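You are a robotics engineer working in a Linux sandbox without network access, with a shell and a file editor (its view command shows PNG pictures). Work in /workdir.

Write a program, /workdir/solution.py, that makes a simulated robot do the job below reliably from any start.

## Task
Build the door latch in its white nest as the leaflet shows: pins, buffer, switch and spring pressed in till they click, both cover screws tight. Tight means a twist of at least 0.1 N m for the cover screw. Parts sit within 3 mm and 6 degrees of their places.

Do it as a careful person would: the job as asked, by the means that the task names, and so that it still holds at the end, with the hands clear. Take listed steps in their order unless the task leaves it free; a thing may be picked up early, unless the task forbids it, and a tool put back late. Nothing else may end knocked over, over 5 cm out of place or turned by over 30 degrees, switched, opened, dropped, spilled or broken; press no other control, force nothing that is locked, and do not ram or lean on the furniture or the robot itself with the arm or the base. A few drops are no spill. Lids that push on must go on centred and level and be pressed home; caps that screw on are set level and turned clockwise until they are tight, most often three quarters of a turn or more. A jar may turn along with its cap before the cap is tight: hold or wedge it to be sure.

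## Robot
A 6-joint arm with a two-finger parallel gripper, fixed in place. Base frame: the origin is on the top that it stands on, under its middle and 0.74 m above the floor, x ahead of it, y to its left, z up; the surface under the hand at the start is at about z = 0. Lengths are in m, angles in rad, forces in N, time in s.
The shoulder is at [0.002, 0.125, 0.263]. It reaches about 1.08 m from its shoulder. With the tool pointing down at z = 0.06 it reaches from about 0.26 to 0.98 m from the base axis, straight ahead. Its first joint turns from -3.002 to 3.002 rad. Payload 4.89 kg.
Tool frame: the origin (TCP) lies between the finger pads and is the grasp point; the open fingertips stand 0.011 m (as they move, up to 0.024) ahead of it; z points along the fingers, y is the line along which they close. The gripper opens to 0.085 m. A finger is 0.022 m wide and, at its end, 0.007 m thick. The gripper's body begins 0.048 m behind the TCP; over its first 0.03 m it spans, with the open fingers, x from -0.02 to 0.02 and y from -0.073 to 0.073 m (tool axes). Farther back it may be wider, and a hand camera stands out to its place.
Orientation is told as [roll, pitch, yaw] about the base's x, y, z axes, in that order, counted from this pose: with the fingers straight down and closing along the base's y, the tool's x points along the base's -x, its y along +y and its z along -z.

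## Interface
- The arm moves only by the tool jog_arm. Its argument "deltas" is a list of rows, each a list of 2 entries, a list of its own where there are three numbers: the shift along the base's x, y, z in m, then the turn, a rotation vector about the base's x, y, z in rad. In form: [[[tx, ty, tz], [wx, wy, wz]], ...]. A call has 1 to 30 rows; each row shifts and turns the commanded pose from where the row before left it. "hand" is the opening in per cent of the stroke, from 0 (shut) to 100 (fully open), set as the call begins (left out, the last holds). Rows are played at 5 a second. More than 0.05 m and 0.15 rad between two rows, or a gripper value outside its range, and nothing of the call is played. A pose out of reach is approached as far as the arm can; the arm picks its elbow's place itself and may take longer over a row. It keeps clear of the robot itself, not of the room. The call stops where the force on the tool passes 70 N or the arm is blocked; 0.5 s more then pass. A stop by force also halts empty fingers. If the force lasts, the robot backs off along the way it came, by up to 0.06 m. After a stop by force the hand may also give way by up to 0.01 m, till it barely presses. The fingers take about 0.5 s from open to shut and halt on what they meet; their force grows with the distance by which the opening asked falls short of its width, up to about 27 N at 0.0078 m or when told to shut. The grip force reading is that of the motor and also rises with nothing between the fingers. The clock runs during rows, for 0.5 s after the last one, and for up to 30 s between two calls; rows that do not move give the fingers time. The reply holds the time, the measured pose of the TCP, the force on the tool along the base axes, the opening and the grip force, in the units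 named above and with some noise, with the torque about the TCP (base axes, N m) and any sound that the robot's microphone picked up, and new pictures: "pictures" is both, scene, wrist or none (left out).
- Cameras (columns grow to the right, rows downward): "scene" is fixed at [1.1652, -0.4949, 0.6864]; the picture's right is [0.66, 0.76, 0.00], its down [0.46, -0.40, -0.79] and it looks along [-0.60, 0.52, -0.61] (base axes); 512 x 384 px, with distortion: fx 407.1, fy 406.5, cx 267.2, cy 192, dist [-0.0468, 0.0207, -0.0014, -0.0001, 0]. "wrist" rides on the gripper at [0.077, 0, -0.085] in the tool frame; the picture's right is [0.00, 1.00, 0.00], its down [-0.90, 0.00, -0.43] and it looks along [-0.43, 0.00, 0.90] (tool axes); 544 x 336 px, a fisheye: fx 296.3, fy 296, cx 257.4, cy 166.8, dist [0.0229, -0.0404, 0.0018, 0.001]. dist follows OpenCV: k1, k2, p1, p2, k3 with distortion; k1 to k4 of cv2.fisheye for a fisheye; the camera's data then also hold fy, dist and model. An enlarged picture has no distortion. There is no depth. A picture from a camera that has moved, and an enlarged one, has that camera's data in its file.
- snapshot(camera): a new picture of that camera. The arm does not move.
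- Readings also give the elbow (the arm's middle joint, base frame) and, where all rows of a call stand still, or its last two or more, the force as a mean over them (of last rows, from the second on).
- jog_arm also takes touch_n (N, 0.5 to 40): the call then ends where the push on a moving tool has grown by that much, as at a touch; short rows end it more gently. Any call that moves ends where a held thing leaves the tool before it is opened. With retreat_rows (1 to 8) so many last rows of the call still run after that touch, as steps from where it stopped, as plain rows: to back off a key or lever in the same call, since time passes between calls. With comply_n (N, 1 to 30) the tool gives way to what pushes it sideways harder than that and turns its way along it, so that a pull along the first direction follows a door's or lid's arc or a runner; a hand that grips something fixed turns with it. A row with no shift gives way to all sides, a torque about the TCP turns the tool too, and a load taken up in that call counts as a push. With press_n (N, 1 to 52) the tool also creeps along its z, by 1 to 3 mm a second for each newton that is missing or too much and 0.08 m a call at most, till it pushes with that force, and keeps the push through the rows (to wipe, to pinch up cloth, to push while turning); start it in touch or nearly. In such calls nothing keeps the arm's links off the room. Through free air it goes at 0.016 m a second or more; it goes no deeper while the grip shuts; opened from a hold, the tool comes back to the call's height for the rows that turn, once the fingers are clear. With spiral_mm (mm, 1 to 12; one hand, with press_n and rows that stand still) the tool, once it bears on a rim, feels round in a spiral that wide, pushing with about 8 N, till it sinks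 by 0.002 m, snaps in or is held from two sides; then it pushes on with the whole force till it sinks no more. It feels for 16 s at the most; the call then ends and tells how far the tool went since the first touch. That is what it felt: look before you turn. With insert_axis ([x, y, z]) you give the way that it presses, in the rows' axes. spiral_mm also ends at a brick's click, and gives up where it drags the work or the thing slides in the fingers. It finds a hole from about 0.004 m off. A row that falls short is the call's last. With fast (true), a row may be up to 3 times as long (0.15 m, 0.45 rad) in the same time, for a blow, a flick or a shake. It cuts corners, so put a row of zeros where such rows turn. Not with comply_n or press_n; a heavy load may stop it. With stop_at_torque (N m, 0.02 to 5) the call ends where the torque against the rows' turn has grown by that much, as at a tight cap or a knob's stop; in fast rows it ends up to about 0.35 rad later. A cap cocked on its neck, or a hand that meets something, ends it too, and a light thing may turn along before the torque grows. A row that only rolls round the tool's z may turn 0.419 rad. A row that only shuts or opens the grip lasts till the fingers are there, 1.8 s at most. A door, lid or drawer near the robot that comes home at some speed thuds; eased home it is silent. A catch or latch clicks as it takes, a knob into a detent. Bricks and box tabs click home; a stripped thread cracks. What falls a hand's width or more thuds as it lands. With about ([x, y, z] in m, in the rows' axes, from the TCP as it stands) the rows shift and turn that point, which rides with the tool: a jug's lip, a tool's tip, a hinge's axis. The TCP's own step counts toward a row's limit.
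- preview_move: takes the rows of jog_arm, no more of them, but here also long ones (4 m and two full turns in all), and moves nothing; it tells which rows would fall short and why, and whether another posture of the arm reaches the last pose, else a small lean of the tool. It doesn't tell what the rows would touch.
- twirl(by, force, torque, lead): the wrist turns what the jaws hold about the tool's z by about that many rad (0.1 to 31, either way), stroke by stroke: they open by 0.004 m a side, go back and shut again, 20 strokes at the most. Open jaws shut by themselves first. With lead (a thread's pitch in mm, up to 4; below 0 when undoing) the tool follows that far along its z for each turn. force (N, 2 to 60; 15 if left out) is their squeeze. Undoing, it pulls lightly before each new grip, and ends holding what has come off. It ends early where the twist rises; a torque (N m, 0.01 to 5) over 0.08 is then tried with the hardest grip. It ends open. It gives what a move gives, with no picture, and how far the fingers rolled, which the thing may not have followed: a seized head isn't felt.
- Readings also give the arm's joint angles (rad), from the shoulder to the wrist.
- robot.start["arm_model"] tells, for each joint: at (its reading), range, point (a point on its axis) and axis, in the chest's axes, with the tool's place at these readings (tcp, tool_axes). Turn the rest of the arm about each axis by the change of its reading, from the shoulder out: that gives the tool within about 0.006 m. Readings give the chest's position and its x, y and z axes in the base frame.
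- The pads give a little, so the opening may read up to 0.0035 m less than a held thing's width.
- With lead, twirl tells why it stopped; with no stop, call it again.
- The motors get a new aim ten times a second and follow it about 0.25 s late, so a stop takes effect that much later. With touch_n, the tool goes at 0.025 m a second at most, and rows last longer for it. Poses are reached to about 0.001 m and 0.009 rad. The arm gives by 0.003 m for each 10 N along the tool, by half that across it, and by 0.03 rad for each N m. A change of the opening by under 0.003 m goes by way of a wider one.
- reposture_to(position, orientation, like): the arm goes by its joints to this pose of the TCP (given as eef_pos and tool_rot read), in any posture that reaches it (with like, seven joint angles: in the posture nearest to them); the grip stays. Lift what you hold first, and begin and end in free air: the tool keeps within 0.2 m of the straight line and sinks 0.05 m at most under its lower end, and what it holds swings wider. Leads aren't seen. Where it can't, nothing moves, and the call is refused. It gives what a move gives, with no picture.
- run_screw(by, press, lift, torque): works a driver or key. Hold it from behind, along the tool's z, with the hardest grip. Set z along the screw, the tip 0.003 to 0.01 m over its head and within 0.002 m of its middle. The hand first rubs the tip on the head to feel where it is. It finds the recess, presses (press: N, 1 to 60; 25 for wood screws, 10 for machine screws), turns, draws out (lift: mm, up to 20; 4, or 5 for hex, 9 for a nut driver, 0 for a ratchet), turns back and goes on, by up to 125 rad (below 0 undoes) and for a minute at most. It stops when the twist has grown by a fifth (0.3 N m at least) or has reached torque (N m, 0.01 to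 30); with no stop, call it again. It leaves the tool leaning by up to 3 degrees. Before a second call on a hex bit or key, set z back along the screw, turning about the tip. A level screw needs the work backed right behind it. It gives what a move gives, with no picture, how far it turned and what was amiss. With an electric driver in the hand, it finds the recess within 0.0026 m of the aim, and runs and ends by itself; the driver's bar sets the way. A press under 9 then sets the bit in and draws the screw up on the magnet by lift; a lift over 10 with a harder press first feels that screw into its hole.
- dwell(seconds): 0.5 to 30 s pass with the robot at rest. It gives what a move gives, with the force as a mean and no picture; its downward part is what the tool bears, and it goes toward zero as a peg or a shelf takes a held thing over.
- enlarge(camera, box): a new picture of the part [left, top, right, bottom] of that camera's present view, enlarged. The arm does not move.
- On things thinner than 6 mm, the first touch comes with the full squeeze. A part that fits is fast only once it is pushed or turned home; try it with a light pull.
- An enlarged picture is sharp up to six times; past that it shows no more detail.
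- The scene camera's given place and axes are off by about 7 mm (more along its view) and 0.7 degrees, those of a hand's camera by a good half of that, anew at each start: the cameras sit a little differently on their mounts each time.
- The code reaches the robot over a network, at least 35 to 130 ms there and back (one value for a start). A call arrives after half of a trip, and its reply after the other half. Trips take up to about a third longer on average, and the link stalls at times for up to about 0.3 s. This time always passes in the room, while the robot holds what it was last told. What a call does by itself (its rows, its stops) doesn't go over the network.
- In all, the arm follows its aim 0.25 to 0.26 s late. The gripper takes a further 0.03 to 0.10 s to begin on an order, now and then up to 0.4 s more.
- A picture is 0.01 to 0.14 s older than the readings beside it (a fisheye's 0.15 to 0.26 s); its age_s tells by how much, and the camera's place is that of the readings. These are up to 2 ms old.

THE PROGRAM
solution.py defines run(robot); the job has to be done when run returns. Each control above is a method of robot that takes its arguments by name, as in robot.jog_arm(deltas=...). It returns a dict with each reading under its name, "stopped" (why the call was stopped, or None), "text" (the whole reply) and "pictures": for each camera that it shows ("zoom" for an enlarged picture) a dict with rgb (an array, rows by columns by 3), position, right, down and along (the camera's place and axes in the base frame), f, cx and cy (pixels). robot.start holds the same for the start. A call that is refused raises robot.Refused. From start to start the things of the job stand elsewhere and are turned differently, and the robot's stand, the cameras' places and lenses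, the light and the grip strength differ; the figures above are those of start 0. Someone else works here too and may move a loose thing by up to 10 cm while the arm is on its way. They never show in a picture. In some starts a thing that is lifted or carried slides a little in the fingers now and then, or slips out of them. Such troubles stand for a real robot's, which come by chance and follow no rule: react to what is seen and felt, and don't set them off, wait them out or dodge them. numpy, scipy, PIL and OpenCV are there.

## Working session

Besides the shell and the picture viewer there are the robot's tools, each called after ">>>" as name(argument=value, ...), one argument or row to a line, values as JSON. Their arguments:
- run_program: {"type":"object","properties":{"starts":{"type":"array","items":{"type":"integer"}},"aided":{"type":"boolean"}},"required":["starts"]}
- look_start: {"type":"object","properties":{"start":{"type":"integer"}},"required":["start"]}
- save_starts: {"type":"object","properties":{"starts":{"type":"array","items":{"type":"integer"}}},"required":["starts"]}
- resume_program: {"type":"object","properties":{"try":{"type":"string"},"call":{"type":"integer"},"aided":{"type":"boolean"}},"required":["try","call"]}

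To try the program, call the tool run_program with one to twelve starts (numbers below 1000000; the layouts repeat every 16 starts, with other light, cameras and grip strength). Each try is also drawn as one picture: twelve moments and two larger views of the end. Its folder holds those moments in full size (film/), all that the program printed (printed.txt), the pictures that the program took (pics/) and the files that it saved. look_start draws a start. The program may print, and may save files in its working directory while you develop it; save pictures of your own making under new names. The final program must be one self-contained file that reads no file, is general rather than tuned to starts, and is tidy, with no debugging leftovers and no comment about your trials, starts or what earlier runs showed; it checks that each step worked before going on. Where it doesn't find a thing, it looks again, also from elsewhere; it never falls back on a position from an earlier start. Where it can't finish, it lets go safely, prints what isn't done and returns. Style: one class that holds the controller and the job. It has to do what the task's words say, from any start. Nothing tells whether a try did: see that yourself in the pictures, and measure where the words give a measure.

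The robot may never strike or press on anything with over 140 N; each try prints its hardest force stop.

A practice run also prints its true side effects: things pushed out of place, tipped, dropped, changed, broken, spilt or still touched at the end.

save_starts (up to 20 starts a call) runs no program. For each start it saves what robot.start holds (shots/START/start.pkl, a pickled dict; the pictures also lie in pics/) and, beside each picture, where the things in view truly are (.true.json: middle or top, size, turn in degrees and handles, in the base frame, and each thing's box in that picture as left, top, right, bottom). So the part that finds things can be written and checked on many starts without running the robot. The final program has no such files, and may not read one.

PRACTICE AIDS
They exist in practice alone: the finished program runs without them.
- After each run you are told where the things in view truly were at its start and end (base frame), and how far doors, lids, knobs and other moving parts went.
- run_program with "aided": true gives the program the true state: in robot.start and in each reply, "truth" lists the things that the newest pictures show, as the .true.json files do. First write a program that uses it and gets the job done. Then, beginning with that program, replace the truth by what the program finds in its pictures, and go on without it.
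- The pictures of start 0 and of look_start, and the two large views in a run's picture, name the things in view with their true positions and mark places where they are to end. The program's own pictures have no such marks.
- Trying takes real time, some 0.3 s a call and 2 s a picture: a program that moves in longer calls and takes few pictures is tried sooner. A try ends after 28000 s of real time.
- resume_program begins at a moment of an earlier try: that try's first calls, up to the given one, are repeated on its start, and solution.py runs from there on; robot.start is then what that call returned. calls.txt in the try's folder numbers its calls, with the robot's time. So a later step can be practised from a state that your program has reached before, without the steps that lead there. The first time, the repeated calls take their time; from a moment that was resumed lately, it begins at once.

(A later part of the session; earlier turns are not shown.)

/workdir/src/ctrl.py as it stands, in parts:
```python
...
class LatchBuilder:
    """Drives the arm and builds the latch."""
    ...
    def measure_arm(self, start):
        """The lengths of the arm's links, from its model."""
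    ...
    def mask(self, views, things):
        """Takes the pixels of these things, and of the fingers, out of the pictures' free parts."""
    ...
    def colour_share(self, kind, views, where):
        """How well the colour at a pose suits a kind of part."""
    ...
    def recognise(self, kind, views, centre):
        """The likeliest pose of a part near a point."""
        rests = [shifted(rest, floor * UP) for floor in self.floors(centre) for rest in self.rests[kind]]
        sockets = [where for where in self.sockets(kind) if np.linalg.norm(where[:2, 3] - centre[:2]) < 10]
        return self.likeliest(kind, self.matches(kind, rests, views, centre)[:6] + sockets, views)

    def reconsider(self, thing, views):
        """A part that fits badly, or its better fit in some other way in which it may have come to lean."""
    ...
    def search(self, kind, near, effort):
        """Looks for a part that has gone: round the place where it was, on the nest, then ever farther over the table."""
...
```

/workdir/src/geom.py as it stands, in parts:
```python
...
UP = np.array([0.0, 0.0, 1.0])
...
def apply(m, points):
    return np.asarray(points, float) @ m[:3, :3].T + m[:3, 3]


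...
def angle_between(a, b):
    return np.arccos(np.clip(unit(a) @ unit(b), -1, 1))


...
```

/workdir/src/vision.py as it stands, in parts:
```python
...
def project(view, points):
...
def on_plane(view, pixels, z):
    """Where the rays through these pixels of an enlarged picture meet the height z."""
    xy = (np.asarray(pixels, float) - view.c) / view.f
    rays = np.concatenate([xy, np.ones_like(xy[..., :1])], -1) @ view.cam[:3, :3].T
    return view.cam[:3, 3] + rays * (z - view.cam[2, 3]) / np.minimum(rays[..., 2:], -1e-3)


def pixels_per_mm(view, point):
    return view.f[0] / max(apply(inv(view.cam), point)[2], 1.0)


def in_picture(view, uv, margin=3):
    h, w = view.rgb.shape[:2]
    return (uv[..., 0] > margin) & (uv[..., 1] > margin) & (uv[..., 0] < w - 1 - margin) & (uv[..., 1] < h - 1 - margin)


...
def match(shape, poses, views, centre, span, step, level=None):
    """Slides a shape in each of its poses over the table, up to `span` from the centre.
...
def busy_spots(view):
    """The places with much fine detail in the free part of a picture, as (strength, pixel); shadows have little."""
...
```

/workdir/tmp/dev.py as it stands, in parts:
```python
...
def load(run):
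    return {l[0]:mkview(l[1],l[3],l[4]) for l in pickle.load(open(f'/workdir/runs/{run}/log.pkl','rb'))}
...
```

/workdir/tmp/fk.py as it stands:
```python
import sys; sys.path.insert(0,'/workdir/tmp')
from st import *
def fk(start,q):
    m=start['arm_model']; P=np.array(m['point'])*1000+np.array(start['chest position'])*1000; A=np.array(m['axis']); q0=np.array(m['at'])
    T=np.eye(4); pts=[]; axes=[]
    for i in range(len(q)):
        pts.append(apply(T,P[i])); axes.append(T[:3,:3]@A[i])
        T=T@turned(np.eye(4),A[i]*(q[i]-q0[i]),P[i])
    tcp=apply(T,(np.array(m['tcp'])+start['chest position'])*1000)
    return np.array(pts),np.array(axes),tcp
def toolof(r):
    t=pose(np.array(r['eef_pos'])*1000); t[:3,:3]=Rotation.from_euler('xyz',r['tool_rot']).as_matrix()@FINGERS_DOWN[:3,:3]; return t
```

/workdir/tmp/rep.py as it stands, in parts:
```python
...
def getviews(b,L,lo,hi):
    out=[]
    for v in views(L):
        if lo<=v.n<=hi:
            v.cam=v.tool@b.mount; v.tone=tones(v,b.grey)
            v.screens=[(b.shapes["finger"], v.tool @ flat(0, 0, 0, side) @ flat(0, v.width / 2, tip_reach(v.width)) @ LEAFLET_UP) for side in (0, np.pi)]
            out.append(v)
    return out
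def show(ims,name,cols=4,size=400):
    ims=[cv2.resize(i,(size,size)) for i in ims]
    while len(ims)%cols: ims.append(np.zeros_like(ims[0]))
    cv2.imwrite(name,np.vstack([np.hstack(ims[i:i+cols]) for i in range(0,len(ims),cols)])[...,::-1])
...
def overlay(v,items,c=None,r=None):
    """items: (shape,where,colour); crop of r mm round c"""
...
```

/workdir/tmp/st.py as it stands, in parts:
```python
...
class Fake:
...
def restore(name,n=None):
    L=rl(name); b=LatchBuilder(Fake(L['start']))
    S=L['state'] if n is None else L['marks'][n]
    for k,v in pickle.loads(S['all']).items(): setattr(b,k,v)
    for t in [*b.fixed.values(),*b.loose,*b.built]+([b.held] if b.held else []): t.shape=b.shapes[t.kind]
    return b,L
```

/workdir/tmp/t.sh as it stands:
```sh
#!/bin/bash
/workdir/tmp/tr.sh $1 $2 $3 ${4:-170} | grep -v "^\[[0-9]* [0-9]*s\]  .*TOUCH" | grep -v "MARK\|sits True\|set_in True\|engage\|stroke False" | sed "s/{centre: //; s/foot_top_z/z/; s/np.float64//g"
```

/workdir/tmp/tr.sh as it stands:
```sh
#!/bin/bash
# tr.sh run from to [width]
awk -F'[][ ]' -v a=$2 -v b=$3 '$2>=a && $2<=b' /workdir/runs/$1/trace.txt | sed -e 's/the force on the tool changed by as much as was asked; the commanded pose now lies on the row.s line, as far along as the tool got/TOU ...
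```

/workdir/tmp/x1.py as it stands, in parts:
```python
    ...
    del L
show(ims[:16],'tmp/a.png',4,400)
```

```bash
cd /workdir && export OMP_NUM_THREADS=1 OPENBLAS_NUM_THREADS=1; cat > tmp/x3.py <<'E'
import sys; sys.path.insert(0,'tmp')
from rep import *
ims=[]
for run,lo,hi,c in eval(sys.argv[1]):
    b,L=restore(run,None); c=np.array(c,float)
    for v in getviews(b,L,lo,hi):
        if in_picture(v,project(v,c),5):
            v.free=np.ones(v.rgb.shape[:2],np.float32); b.mask([v],list(b.fixed.values()))
            sp=[(round(float(s),3),round(np.linalg.norm(p-project(v,c))/pixels_per_mm(v,c),1)) for s,p in busy_spots(v) if np.linalg.norm(p-project(v,c))/pixels_per_mm(v,c)<14]
            print(run,v.n,round(pixels_per_mm(v,c),1),sp)
            im=overlay(v,[],c,35); cv2.putText(im,run[-2:]+' '+str(v.n),(5,25),0,0.9,(255,255,0),2); ims.append(im)
    del L
show(ims[:20],'tmp/a.png',5,280)
E
python3 tmp/x3.py "[('040_start71',83,222,(641,-24,6)),('040_start71',690,817,(956,188,4)),('040_start70',828,845,(724,231,4)),('040_start73',920,935,(459,409,4))]"; tmp/t.sh 040_start71 656 740 200 | head
```

```text
040_start71 85 1.4 [(0.155, np.float64(5.5))]
040_start71 87 2.2 [(0.145, np.float64(9.1))]
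040_start71 129 9.0 [(0.146, np.float64(6.5))]
040_start71 131 9.0 [(0.14, np.float64(8.2))]
040_start71 147 1.5 [(0.154, np.float64(7.0))]
040_start71 149 1.4 []
040_start71 157 9.1 [(0.154, np.float64(6.2))]
040_start71 159 9.0 [(0.139, np.float64(8.3))]
040_start71 175 1.5 [(0.13, np.float64(9.0)), (0.155, np.float64(6.4))]
040_start71 177 1.4 [(0.09, np.float64(12.3))]
040_start71 181 7.5 [(0.152, np.float64(6.3))]
040_start71 183 7.6 [(0.14, np.float64(8.4)), (0.126, np.float64(6.2))]
040_start71 208 1.4 [(0.147, np.float64(4.6))]
040_start71 218 1.5 [(0.15, np.float64(7.9)), (0.159, np.float64(8.0))]
040_start71 805 1.5 []
040_start71 807 1.6 [(0.125, np.float64(5.1))]
040_start70 843 1.5 [(0.14, np.float64(3.8))]
[661 1628s] find screw 970.25 110.04 -0.05 /-0.0 0.0 0.1; 0.81 t0 [0.97, 0.11, 0.008], yaw: 177.0, tilt: 0, z: [0.0, 0.016]} 
[661 1628s] plan screw 24 (1.6, 0.00 0.00 33.70 /0.0 180.0 0.0;, 20) 
[672 1645s] close_on True 11.1 11 0.51 0.17 -0.16 /0.3 -0.1 -0.1; 
[673 1646s] pick True 11.1 
[673 1646s] free_turn 548.06 148.23 40.08 /-0.0 -0.0 164.9; 4.71 
[675 1649s] DROP screw 941.00 104.65 194.90 /6.9 2.7 0.2;
[676 1651s]  {} | heard: thud F [1.0, -0.5, -0.7] w 0.0235
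[677 1652s] set_in SLIPPED [999. 110.   0.] 942.00 100.50 229.00 /0.4 -177.0 -10.6;
[682 1659s] search screw 0 screw:0.38(t77) screw:0.37 screw:0.31(t77) screw:0.36 screw:0.33(t131) screw:0.52 screw:0.51 cpu2
[686 1667s] find screw 975.07 155.97 -0.01 /0.0 -0.0 0.4; 0.81 t0 [0.975, 0.156, 0.008], yaw: 172.0, tilt: 0, z: [0.0, 0.016]} 
```

View /workdir/tmp/a.png

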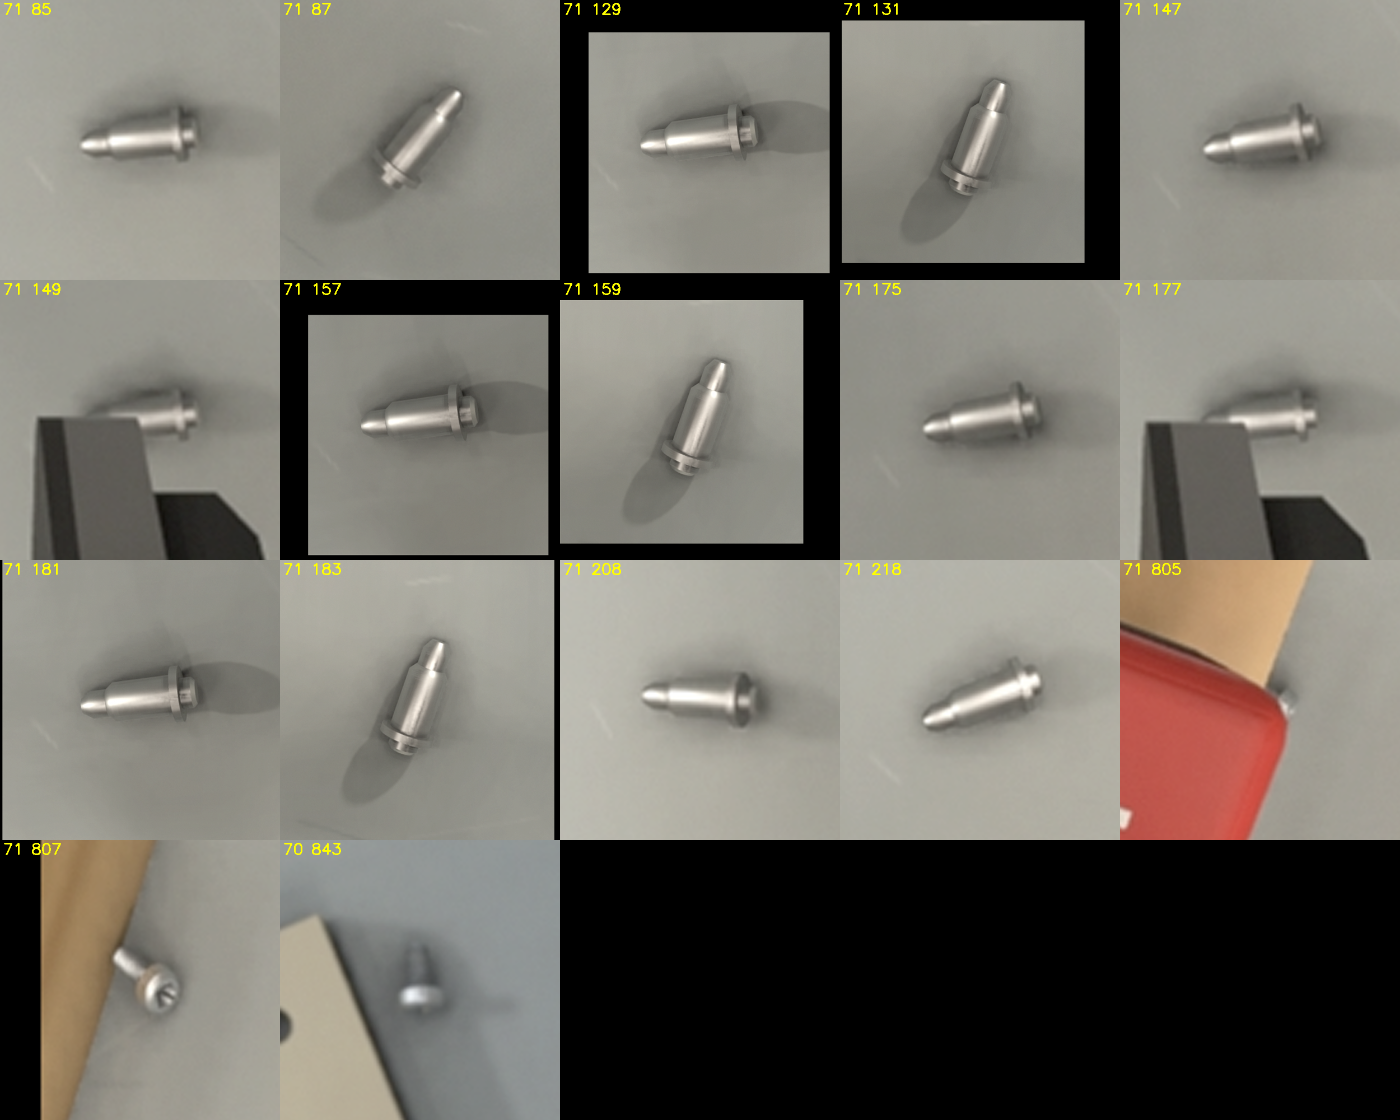

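```bash
cd /workdir && export OMP_NUM_THREADS=1 OPENBLAS_NUM_THREADS=1; cat > tmp/x4.py <<'E'
import sys; sys.path.insert(0,'tmp')
from rep import *
import time
ims=[]
for run,lo,hi,kind,c in eval(sys.argv[1]):
    b,L=restore(run,None); c=np.array(c,float)
    M=[m for m in L['marks'] if m<=lo]; b,L=restore(run,max(M))
    V=getviews(b,L,lo,hi)
    b.mask(V,[*b.fixed.values(),*b.built]); t0=time.time()
    t=b.recognise(kind,V,c)
    print(run,kind,len(V),round(t.agreement,2),t.sure,apply(t.where,t.shape.middle).round(1),'tilt',np.degrees(angle_between(t.where[:3,2],UP)).round(),'colour',round(b.colour_share(kind,V,t.where),2),round(time.time()-t0,1))
    for v in V:
        ims.append(overlay(v,[(t.shape,t.where,(255,0,0))],c,t.shape.radius+8))
    del L
for k in ('pin','screw','switch','cover','frame'): print(k,[np.degrees(angle_between(r[:3,2],UP)).round() for r in b.rests[k]])
show(ims[:20],'tmp/a.png',4,400)
E
python3 tmp/x4.py "[('040_start71',129,131,'pin',(641,-24,6)),('040_start71',157,159,'pin',(646,-24,6)),('040_start68',276,278,'pin',(627,83,37)),('040_start65',899,901,'screw',(504,193,49))]"
```

```text
040_start71 pin 2 0.4 False [637.5 -23.5   5.8] tilt 98.0 colour 0.94 0.2
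040_start71 pin 2 0.37 False [641.5 -24.6   5.8] tilt 98.0 colour 0.9 0.3
040_start68 pin 2 0.4 False [625.6  87.   34.7] tilt 0.0 colour 0.97 1.1
040_start65 screw 2 0.24 False [506.2 187.   32. ] tilt 0.0 colour 0.9 1.6
pin [np.float64(0.0), np.float64(98.0), np.float64(180.0)]
screw [np.float64(0.0), np.float64(77.0), np.float64(131.0), np.float64(180.0)]
switch [np.float64(0.0), np.float64(21.0), np.float64(21.0), np.float64(21.0), np.float64(22.0), np.float64(39.0), np.float64(52.0), np.float64(90.0), np.float64(90.0), np.float64(90.0), np.float64(90.0), np.float64(90.0), np.float64(90.0), np.float64(90.0), np.float64(121.0), np.float64(180.0)]
cover [np.float64(0.0), np.float64(90.0), np.float64(90.0), np.float64(90.0), np.float64(140.0), np.float64(157.0), np.float64(180.0)]
frame [np.float64(0.0), np.float64(90.0), np.float64(90.0), np.float64(90.0), np.float64(90.0), np.float64(163.0)]
```

View /workdir/tmp/a.png

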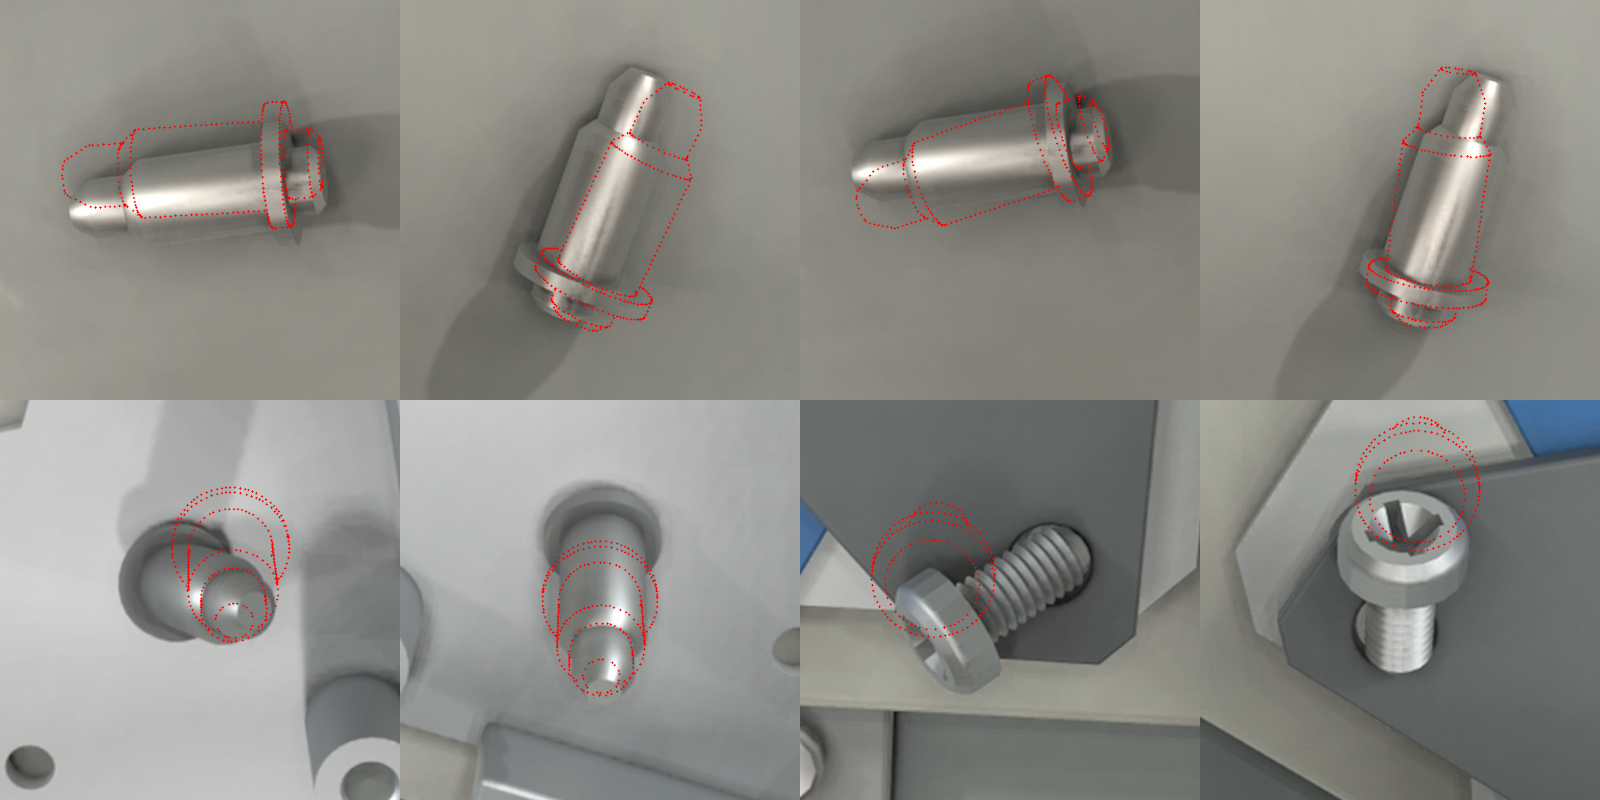

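```bash
cd /workdir && python3 - <<'E'
import glob,re,numpy as np
tot=0
for f in sorted(glob.glob('runs/*/trace.txt')):
    T=open(f).read().split('\n'); nest=None; last=None; drop=-99; picks=0
    for l in T:
        m=re.match(r'\[(\d+) (\d+)s\] (.*)',l)
        if not m: continue
        n,t,r=int(m[1]),int(m[2]),m[3]
        if r.startswith('survey'): nest=np.array(r.split()[1:3],float)
        if r.startswith('find ') and 'UNF' not in r:
            try: last=(r.split()[1],np.array(r.split()[2:4],float))
            except: pass
        if r.startswith('close_on True'): tp=t; npick=n; picks+=1
        if r.startswith('DROP'): drop=n
        if 'SLIPPED' in r and n-drop>3 and nest is not None and last and n!=globals().get('pn'):
            pn=n
            p=np.array(re.search(r'\[([^\]]*)\]',r)[1].split(),float)[:2]; z=r.split(']')[1].split()[2]
            print(f.split('/')[1],last[0],r.split()[0],'from pick',np.linalg.norm(p-last[1]).round(),'to nest',np.linalg.norm(p-nest).round(),'z',z,'dt',t-tp,'calls',n-npick)
    tot+=picks
print(tot)
E
grep -l "held thing\|left the\|slipped" runs/03[0-9]*/trace.txt | wc -l; grep -h -B1 "SLIPPED" runs/039*/trace.txt | cut -c1-250
```

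```text
10
[249 548s]     jog_arm {} | stopped in row 5: the held thing left the tool; the commanded pose is now the measured one F [-0.1, 0.5, 0.3] w 0.0002
[249 548s] pick SLIPPED [663. 336.   0.] 662.70 336.00 68.10 /25.0 -178.2 -0.2;
--
[217 436s]     jog_arm {'press_n': 7, 'insert_axis': [0, 0, -1], 'spiral_mm': 2.5} | stopped in row 1: the held thing left the tool; the commanded pose is now the measured one F [0.6, 0.2, 0.2] w 0.0
[217 436s] lower SLIPPED [577. 230.   0.] 571.20 206.60 76.40 /169.4 -46.5 15.7;
--
[243 503s]     jog_arm {} | stopped in row 7: the held thing left the tool; the commanded pose is now the measured one F [-0.1, 0.3, 0.4] w 0.0001
[243 503s] lower SLIPPED [ 260. -747.    0.] 293.70 -741.00 98.60 /179.0 17.2 0.5;
[243 503s] set_in SLIPPED [ 260. -747.    0.] 293.70 -741.00 98.60 /179.0 17.2 0.5;Traceback (most recent call last):
  File "<stdin>", line 17, in <module>
TypeError: 'NoneType' object is not subscriptable
```

```bash
cd /workdir && cat > tmp/slips.py <<'E'
import glob,re,numpy as np,sys
tot=0
for f in sorted(glob.glob('runs/*/trace.txt')):
    T=open(f).read().split('\n'); nest=None; last=None; drop=-99; picks=0; pn=-1; tp=0; npick=0; prev=''
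    for l in T:
        m=re.match(r'\[(\d+) (\d+)s\] (.*)',l)
        if not m: continue
        n,t,r=int(m[1]),int(m[2]),m[3]
        try:
            if r.startswith('survey'): nest=np.array(r.split()[1:3],float)
            if r.startswith('find ') and 'UNF' not in r: last=(r.split()[1],np.array(r.split()[2:4],float))
        except: pass
        if r.startswith('close_on True'): tp=t; npick=n; picks+=1
        if r.startswith('DROP'): drop=n
        if 'held thing left' in r: prev=re.search(r'row \d+',r)[0]+(' press' if 'press_n' in r else ' touch' if 'touch_n' in r else '')
        q=re.search(r'SLIPPED \[([^\]]*)\](.*)',r)
        if q and n-drop>3 and nest is not None and last and n!=pn:
            pn=n
            p=np.array(q[1].split(),float)[:2]; z=q[2].split()[2] if q[2].split() else ''
            print(f.split('/')[1],last[0],r.split()[0],'from pick',np.linalg.norm(p-last[1]).round(),'to nest',np.linalg.norm(p-nest).round(),'z',z,'dt',t-tp,'calls',n-npick,prev); prev=''
    tot+=picks
print(tot)
E
python3 tmp/slips.py
```

```text
038_start43 screw lower from pick 69.0 to nest 53.0 z 67.60 dt 23 calls 11 row 3 press
039_start50 screw pick from pick 1.0 to nest 200.0 z 68.10 dt 2 calls 1 row 5
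039_start54 pawl lower from pick 404.0 to nest 29.0 z 76.40 dt 13 calls 7 row 1 press
039_start56 lever lower from pick 86.0 to nest 150.0 z 98.60 dt 3 calls 2 row 7
040_start67 frame pick from pick 1.0 to nest 261.0 z 66.10 dt 1 calls 1 
040_start69 frame set_down from pick 0.0 to nest 210.0 z 57.00 dt 7 calls 3 row 8
040_start69 frame put_aside from pick 0.0 to nest 210.0 z 115.50 dt 4 calls 2 row 6
040_start69 frame put_aside from pick 0.0 to nest 208.0 z 114.40 dt 4 calls 2 row 6
040_start70 switch set_down from pick 2.0 to nest 227.0 z 53.70 dt 6 calls 2 row 16
040_start70 cover pick from pick 1.0 to nest 257.0 z 64.90 dt 2 calls 1 
040_start74 switch pick from pick 1.0 to nest 10.0 z 69.10 dt 1 calls 1 row 3
040_start74 screw lower from pick 82.0 to nest 67.0 z 58.60 dt 25 calls 8 row 3
632
```

```bash
cd /workdir && python3 - <<'E'
import glob,re,numpy as np
for f in sorted(glob.glob('runs/040*/trace.txt')):
    out=[]
    for l in open(f):
        m=re.match(r"\[(\d+) \d+s\] find (\w+) (\S+) (\S+) (\S+) /.*?; (\S+) t(\d+) \{'centre': \[(.*?)\], 'yaw': (\S+), 'tilt': (\d+)",l)
        if m:
            c=np.array(m[8].split(','),float)*1000
            if abs(int(m[7])-int(m[10]))>8 or float(m[6])<0.62 or np.linalg.norm(c[:2]-np.array([m[3],m[4]],float))>35: out.append(f"{m[1]}:{m[2]} a{m[6]} t{m[7]}/{m[10]} z{float(m[5]):.0f}/{c[2]:.0f} d{np.linalg.norm(c[:2]-np.array([m[3],m[4]],float)):.0f}")
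    print(f[5:16],' | '.join(out))
E
for s in 68; do tmp/t.sh 040_start$s 330 640 130 | grep -E "find|plan|pick|restage|set_in|DROP|SLIP" | cut -c1-150 | head -40; done
```

```text
040_start64 625:screw a0.63 t131/103 z14/7 d6 | 631:screw a0.63 t131/103 z14/7 d6 | 645:screw a0.68 t131/112 z14/8 d5 | 696:screw a0.6 t77/76 z3/4 d7
040_start65 134:pin a0.55 t3/98 z16/26 d2 | 155:pin a0.54 t98/97 z8/6 d14 | 765:screw a0.58 t77/76 z3/4 d8
040_start66 
040_start67 
040_start68 153:pin a0.58 t98/98 z8/6 d14 | 411:switch a0.66 t77/90 z7/9 d11 | 454:switch a0.59 t89/90 z9/9 d10 | 469:switch a0.58 t88/90 z8/9 d10 | 830:screw a0.58 t0/0 z-0/8 d1 | 879:screw a0.58 t77/76 z3/4 d8 | 915:screw a0.57 t77/76 z3/4 d8
040_start69 
040_start70 162:pin a0.61 t98/98 z8/6 d14 | 234:pin a0.59 t98/97 z8/6 d14 | 406:switch a0.54 t107/90 z10/9 d10 | 603:pawl a0.56 t0/0 z-0/8 d17 | 620:pawl a0.54 t0/0 z-0/8 d18 | 788:screw a0.61 t77/76 z3/4 d8 | 801:screw a0.61 t77/76 z3/4 d8 | 815:screw a0.55 t77/76 z3/4 d8 | 839:screw a0.64 t9/0 z27/47 d108
040_start71 
040_start72 
040_start73 122:pin a0.55 t98/98 z32/30 d15 | 931:screw a0.55 t18/76 z26/4 d120 | 971:screw a0.57 t77/76 z3/4 d8
040_start74 405:switch a0.53 t121/90 z13/9 d8
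040_start75 
[341 930s] pick True 22.0 
[343 933s] DROP switch 621.14 181.07 74.00 /3.3 -8.7 -36.6;
[345 936s] set_in SLIPPED [619. 153.   0.] 609.50 172.40 107.40 /-77.0 153.3 -5.6;
[411 1196s] find switch 655.55 140.83 6.97 /-75.7 35.0 -68.9; 0.66 t77 [0.666, 0.145, 0.009], yaw: 114.0, tilt: 90, foot_
[411 1196s] plan switch 1 None 
[411 1196s] plan switch 12 None 
[411 1196s] plan switch 2 None 
[411 1196s] plan switch 2 None 
[411 1196s] plan switch 2 None 
[411 1196s] plan switch 2 None 
[411 1196s] plan switch 3 None 
[411 1196s] plan switch 2 None 
[411 1196s] plan switch 2 None 
[411 1196s] plan switch 2 (3.7, 4.92 -17.62 13.18 /8.6 -129.2 -101.0;, (27.299052451144007)) 
[413 1229s] pick False 26.8 
[413 1229s] restage None cpu4
[454 1410s] find switch 675.33 149.32 8.54 /-55.3 -85.7 88.2; 0.59 t89 [0.666, 0.145, 0.009], yaw: 114.0, tilt: 90, foot_
[454 1410s] plan switch 1 None 
[454 1410s] plan switch 12 None 
[454 1410s] plan switch 2 None 
[454 1410s] plan switch 2 None 
[454 1410s] plan switch 2 None 
[454 1410s] plan switch 2 None 
[454 1410s] plan switch 3 None 
[454 1410s] plan switch 2 None 
[454 1410s] plan switch 2 None 
[454 1410s] plan switch 2 (3.9, -0.32 -18.60 9.48 /-11.0 -123.9 -121.0;, (27.381207438154547)) 
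[456 1444s] pick False 26.8 
[456 1444s] restage None cpu7
[469 1503s] find switch 675.22 149.30 8.38 /-55.3 -85.4 88.6; 0.58 t88 [0.666, 0.145, 0.009], yaw: 114.0, tilt: 90, foot_
[469 1503s] plan switch 1 None 
[469 1503s] plan switch 12 None 
[469 1503s] plan switch 2 None 
[469 1503s] plan switch 2 None 
[469 1503s] plan switch 2 None 
[469 1503s] plan switch 2 None 
[469 1503s] plan switch 3 None 
[469 1503s] plan switch 2 None 
[469 1503s] plan switch 2 None 
[469 1503s] plan switch 2 (5.2, 7.87 -18.74 9.70 /-5.1 126.2 122.4;, (25.86186289704176)) 
```

```bash
cd /workdir && cp -r src tmp/src_bak9 && export OMP_NUM_THREADS=1 OPENBLAS_NUM_THREADS=1; cat > tmp/mkset.py <<'E'
import sys; sys.path.insert(0,'tmp')
from rep import *
S=[]
for run,lo,hi,kind,c in [('040_start71',129,131,'pin',(641,-24,6)),('040_start71',157,159,'pin',(641,-24,6)),('040_start68',276,278,'pin',(627,83,37)),('040_start65',899,901,'screw',(504,193,49)),
  ('040_start64',623,625,'screw',None),('040_start64',643,645,'screw',None),('040_start65',132,134,'pin',None),('040_start65',153,155,'pin',None),('040_start73',120,122,'pin',None),('040_start70',813,815,'screw',None),
  ('040_start70',837,839,'screw',(602,248,40)),('040_start73',929,931,'screw',(448,298,40)),('040_start70',601,603,'pawl',None),('040_start65',365,367,'switch',(551,66,9)),('040_start73',435,437,'switch',(513,390,9)),
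  ('040_start66',115,117,'frame',(491,190,42)),('040_start67',150,152,'frame',(489,199,27)),('040_start72',122,124,'frame',(309,-606,24)),('040_start71',654,656,'cover',(729,224,14)),('040_start74',780,782,'cover',(191,586,51))]:
    L=rl(run); M=max(m for m in L['marks'] if m<=lo); b,L=restore(run,M)
    V=getviews(b,L,lo,hi); T=[x for x in L['views'] if lo<=x['n']<=hi]
    if c is None:
        mid=on_plane(V[0],np.array(V[0].rgb.shape[1::-1])/2,10)
        t=min([t for x in T for t in x['truth'] if t['name'].endswith(kind)],key=lambda t:np.linalg.norm(np.array(t['centre'][:2])*1000-mid[:2])); c=np.array(t['centre'])*1000
    for v in V: v.screens=[w for _,w in v.screens]
    S.append(dict(run=run,lo=lo,kind=kind,c=np.array(c,float),V=V,start=L['start'],S=L['marks'][M])); print(run,lo,kind,len(V),c)
pickle.dump(S,open('tmp/set1.pkl','wb'))
E
python3 tmp/mkset.py
cat > tmp/cases.py <<'E'
import sys; sys.path.insert(0,'/workdir/tmp')
from rep import *
import time
def cases(name,which=None):
    S=pickle.load(open(f'/workdir/tmp/{name}.pkl','rb')); b=None
    for i,s in enumerate(S):
        if which is not None and i not in which: continue
        b=b or LatchBuilder(Fake(s['start'])); b.measure_arm(s['start'])
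        for k,v in pickle.loads(s['S']['all']).items(): setattr(b,k,v)
        for t in [*b.fixed.values(),*b.loose,*b.built]+([b.held] if b.held else []): t.shape=b.shapes[t.kind]
        for v in s['V']: v.screens=[(b.shapes['finger'],w) for w in v.screens]
        yield i,b,s
def tell(b,t): return f"a{t.agreement:.2f} e{getattr(t,'evidence',0):.0f} {apply(t.where,t.shape.middle).round(1)} t{np.degrees(angle_between(t.where[:3,2],UP)):.0f}"
E
cat > tmp/x5.py <<'E'
from cases import *
ims=[]
for i,b,s in cases('set1',eval(sys.argv[1])):
    V,kind,c=s['V'],s['kind'],s['c']; b.loose=[]
    b.mask(V,[*b.fixed.values(),*b.built]); t0=time.time()
    t=b.recognise(kind,V,c+(2,-2,0)); t1=time.time()
    r=b.reconsider(t,V)
    print(i,s['run'],kind,c,'|',tell(b,t),'|',tell(b,r),round(t1-t0),round(time.time()-t1),flush=True)
    for v in V[:2]:
        im=overlay(v,[(r.shape,r.where,(255,0,0))],c,r.shape.radius+8); cv2.putText(im,str(i),(5,25),0,0.9,(255,255,0),2); ims.append(im)
show(ims[:24],'tmp/a.png',6,270)
E
python3 tmp/x5.py "range(12)"
```

```text
040_start71 129 pin 2 (641, -24, 6)
040_start71 157 pin 2 (641, -24, 6)
040_start68 276 pin 2 (627, 83, 37)
040_start65 899 screw 2 (504, 193, 49)
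040_start64 623 screw 2 [741.  84.   7.]
040_start64 643 screw 2 [742.  81.   8.]
040_start65 132 pin 2 [445. 129.  26.]
040_start65 153 pin 2 [389. -40.   6.]
040_start73 120 pin 2 [455. 260.  30.]
040_start70 813 screw 2 [658. 144.   4.]
040_start70 837 screw 2 (602, 248, 40)
040_start73 929 screw 2 (448, 298, 40)
040_start70 601 pawl 2 [158. 249.   8.]
040_start65 365 switch 2 (551, 66, 9)
040_start73 435 switch 2 (513, 390, 9)
040_start66 115 frame 2 (491, 190, 42)
040_start67 150 frame 2 (489, 199, 27)
040_start72 122 frame 2 (309, -606, 24)
040_start71 654 cover 2 (729, 224, 14)
040_start74 780 cover 2 (191, 586, 51)
0 040_start71 pin [641. -24.   6.] | a0.42 e-5 [641.7 -24.6   5.8] t98 | a0.77 e46 [640.8 -24.3   4.9] t98 0 16
1 040_start71 pin [641. -24.   6.] | a0.40 e-7 [641.2 -24.6   5.8] t98 | a0.78 e46 [640.7 -24.3   4.9] t98 0 14
2 040_start68 pin [627.  83.  37.] | a0.41 e-0 [625.4  87.3  34.7] t0 | a0.86 e54 [626.6  83.3  35.5] t24 1 11
3 040_start65 screw [504. 193.  49.] | a0.24 e0 [506.2 187.   32. ] t0 | a0.69 e20 [506.6 188.8  43.8] t6 2 24
4 040_start64 screw [741.  84.   7.] | a0.63 e16 [740.6  84.1   8.4] t131 | a0.81 e32 [740.7  83.9   6.2] t103 1 8
5 040_start64 screw [742.  81.   8.] | a0.70 e22 [741.4  81.6   8.4] t131 | a0.83 e35 [741.8  81.1   7.1] t112 1 8
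6 040_start65 pin [445. 129.  26.] | a0.55 e14 [443.7 130.5  29.9] t3 | a0.81 e54 [445.4 129.1  24.9] t98 1 11
7 040_start65 pin [389. -40.   6.] | a0.53 e11 [389.5 -39.4   5.8] t98 | a0.63 e25 [389.1 -39.7   4.5] t97 0 12
8 040_start73 pin [455. 260.  30.] | a0.56 e16 [454.  261.9  29.7] t98 | a0.80 e52 [454.6 260.4  29.6] t97 1 24
9 040_start70 screw [658. 144.   4.] | a0.54 e7 [657.3 143.7   4.5] t77 | a0.68 e20 [657.4 143.9   3.4] t76 0 14
10 040_start70 screw [602. 248.  40.] | a0.65 e9 [606.5 240.7  35. ] t10 | a0.65 e9 [606.5 240.7  35. ] t10 2 27
11 040_start73 screw [448. 298.  40.] | a0.60 e8 [443.5 287.7  34.7] t6 | a0.76 e5 [451.2 286.6  27.1] t39 1 21
```

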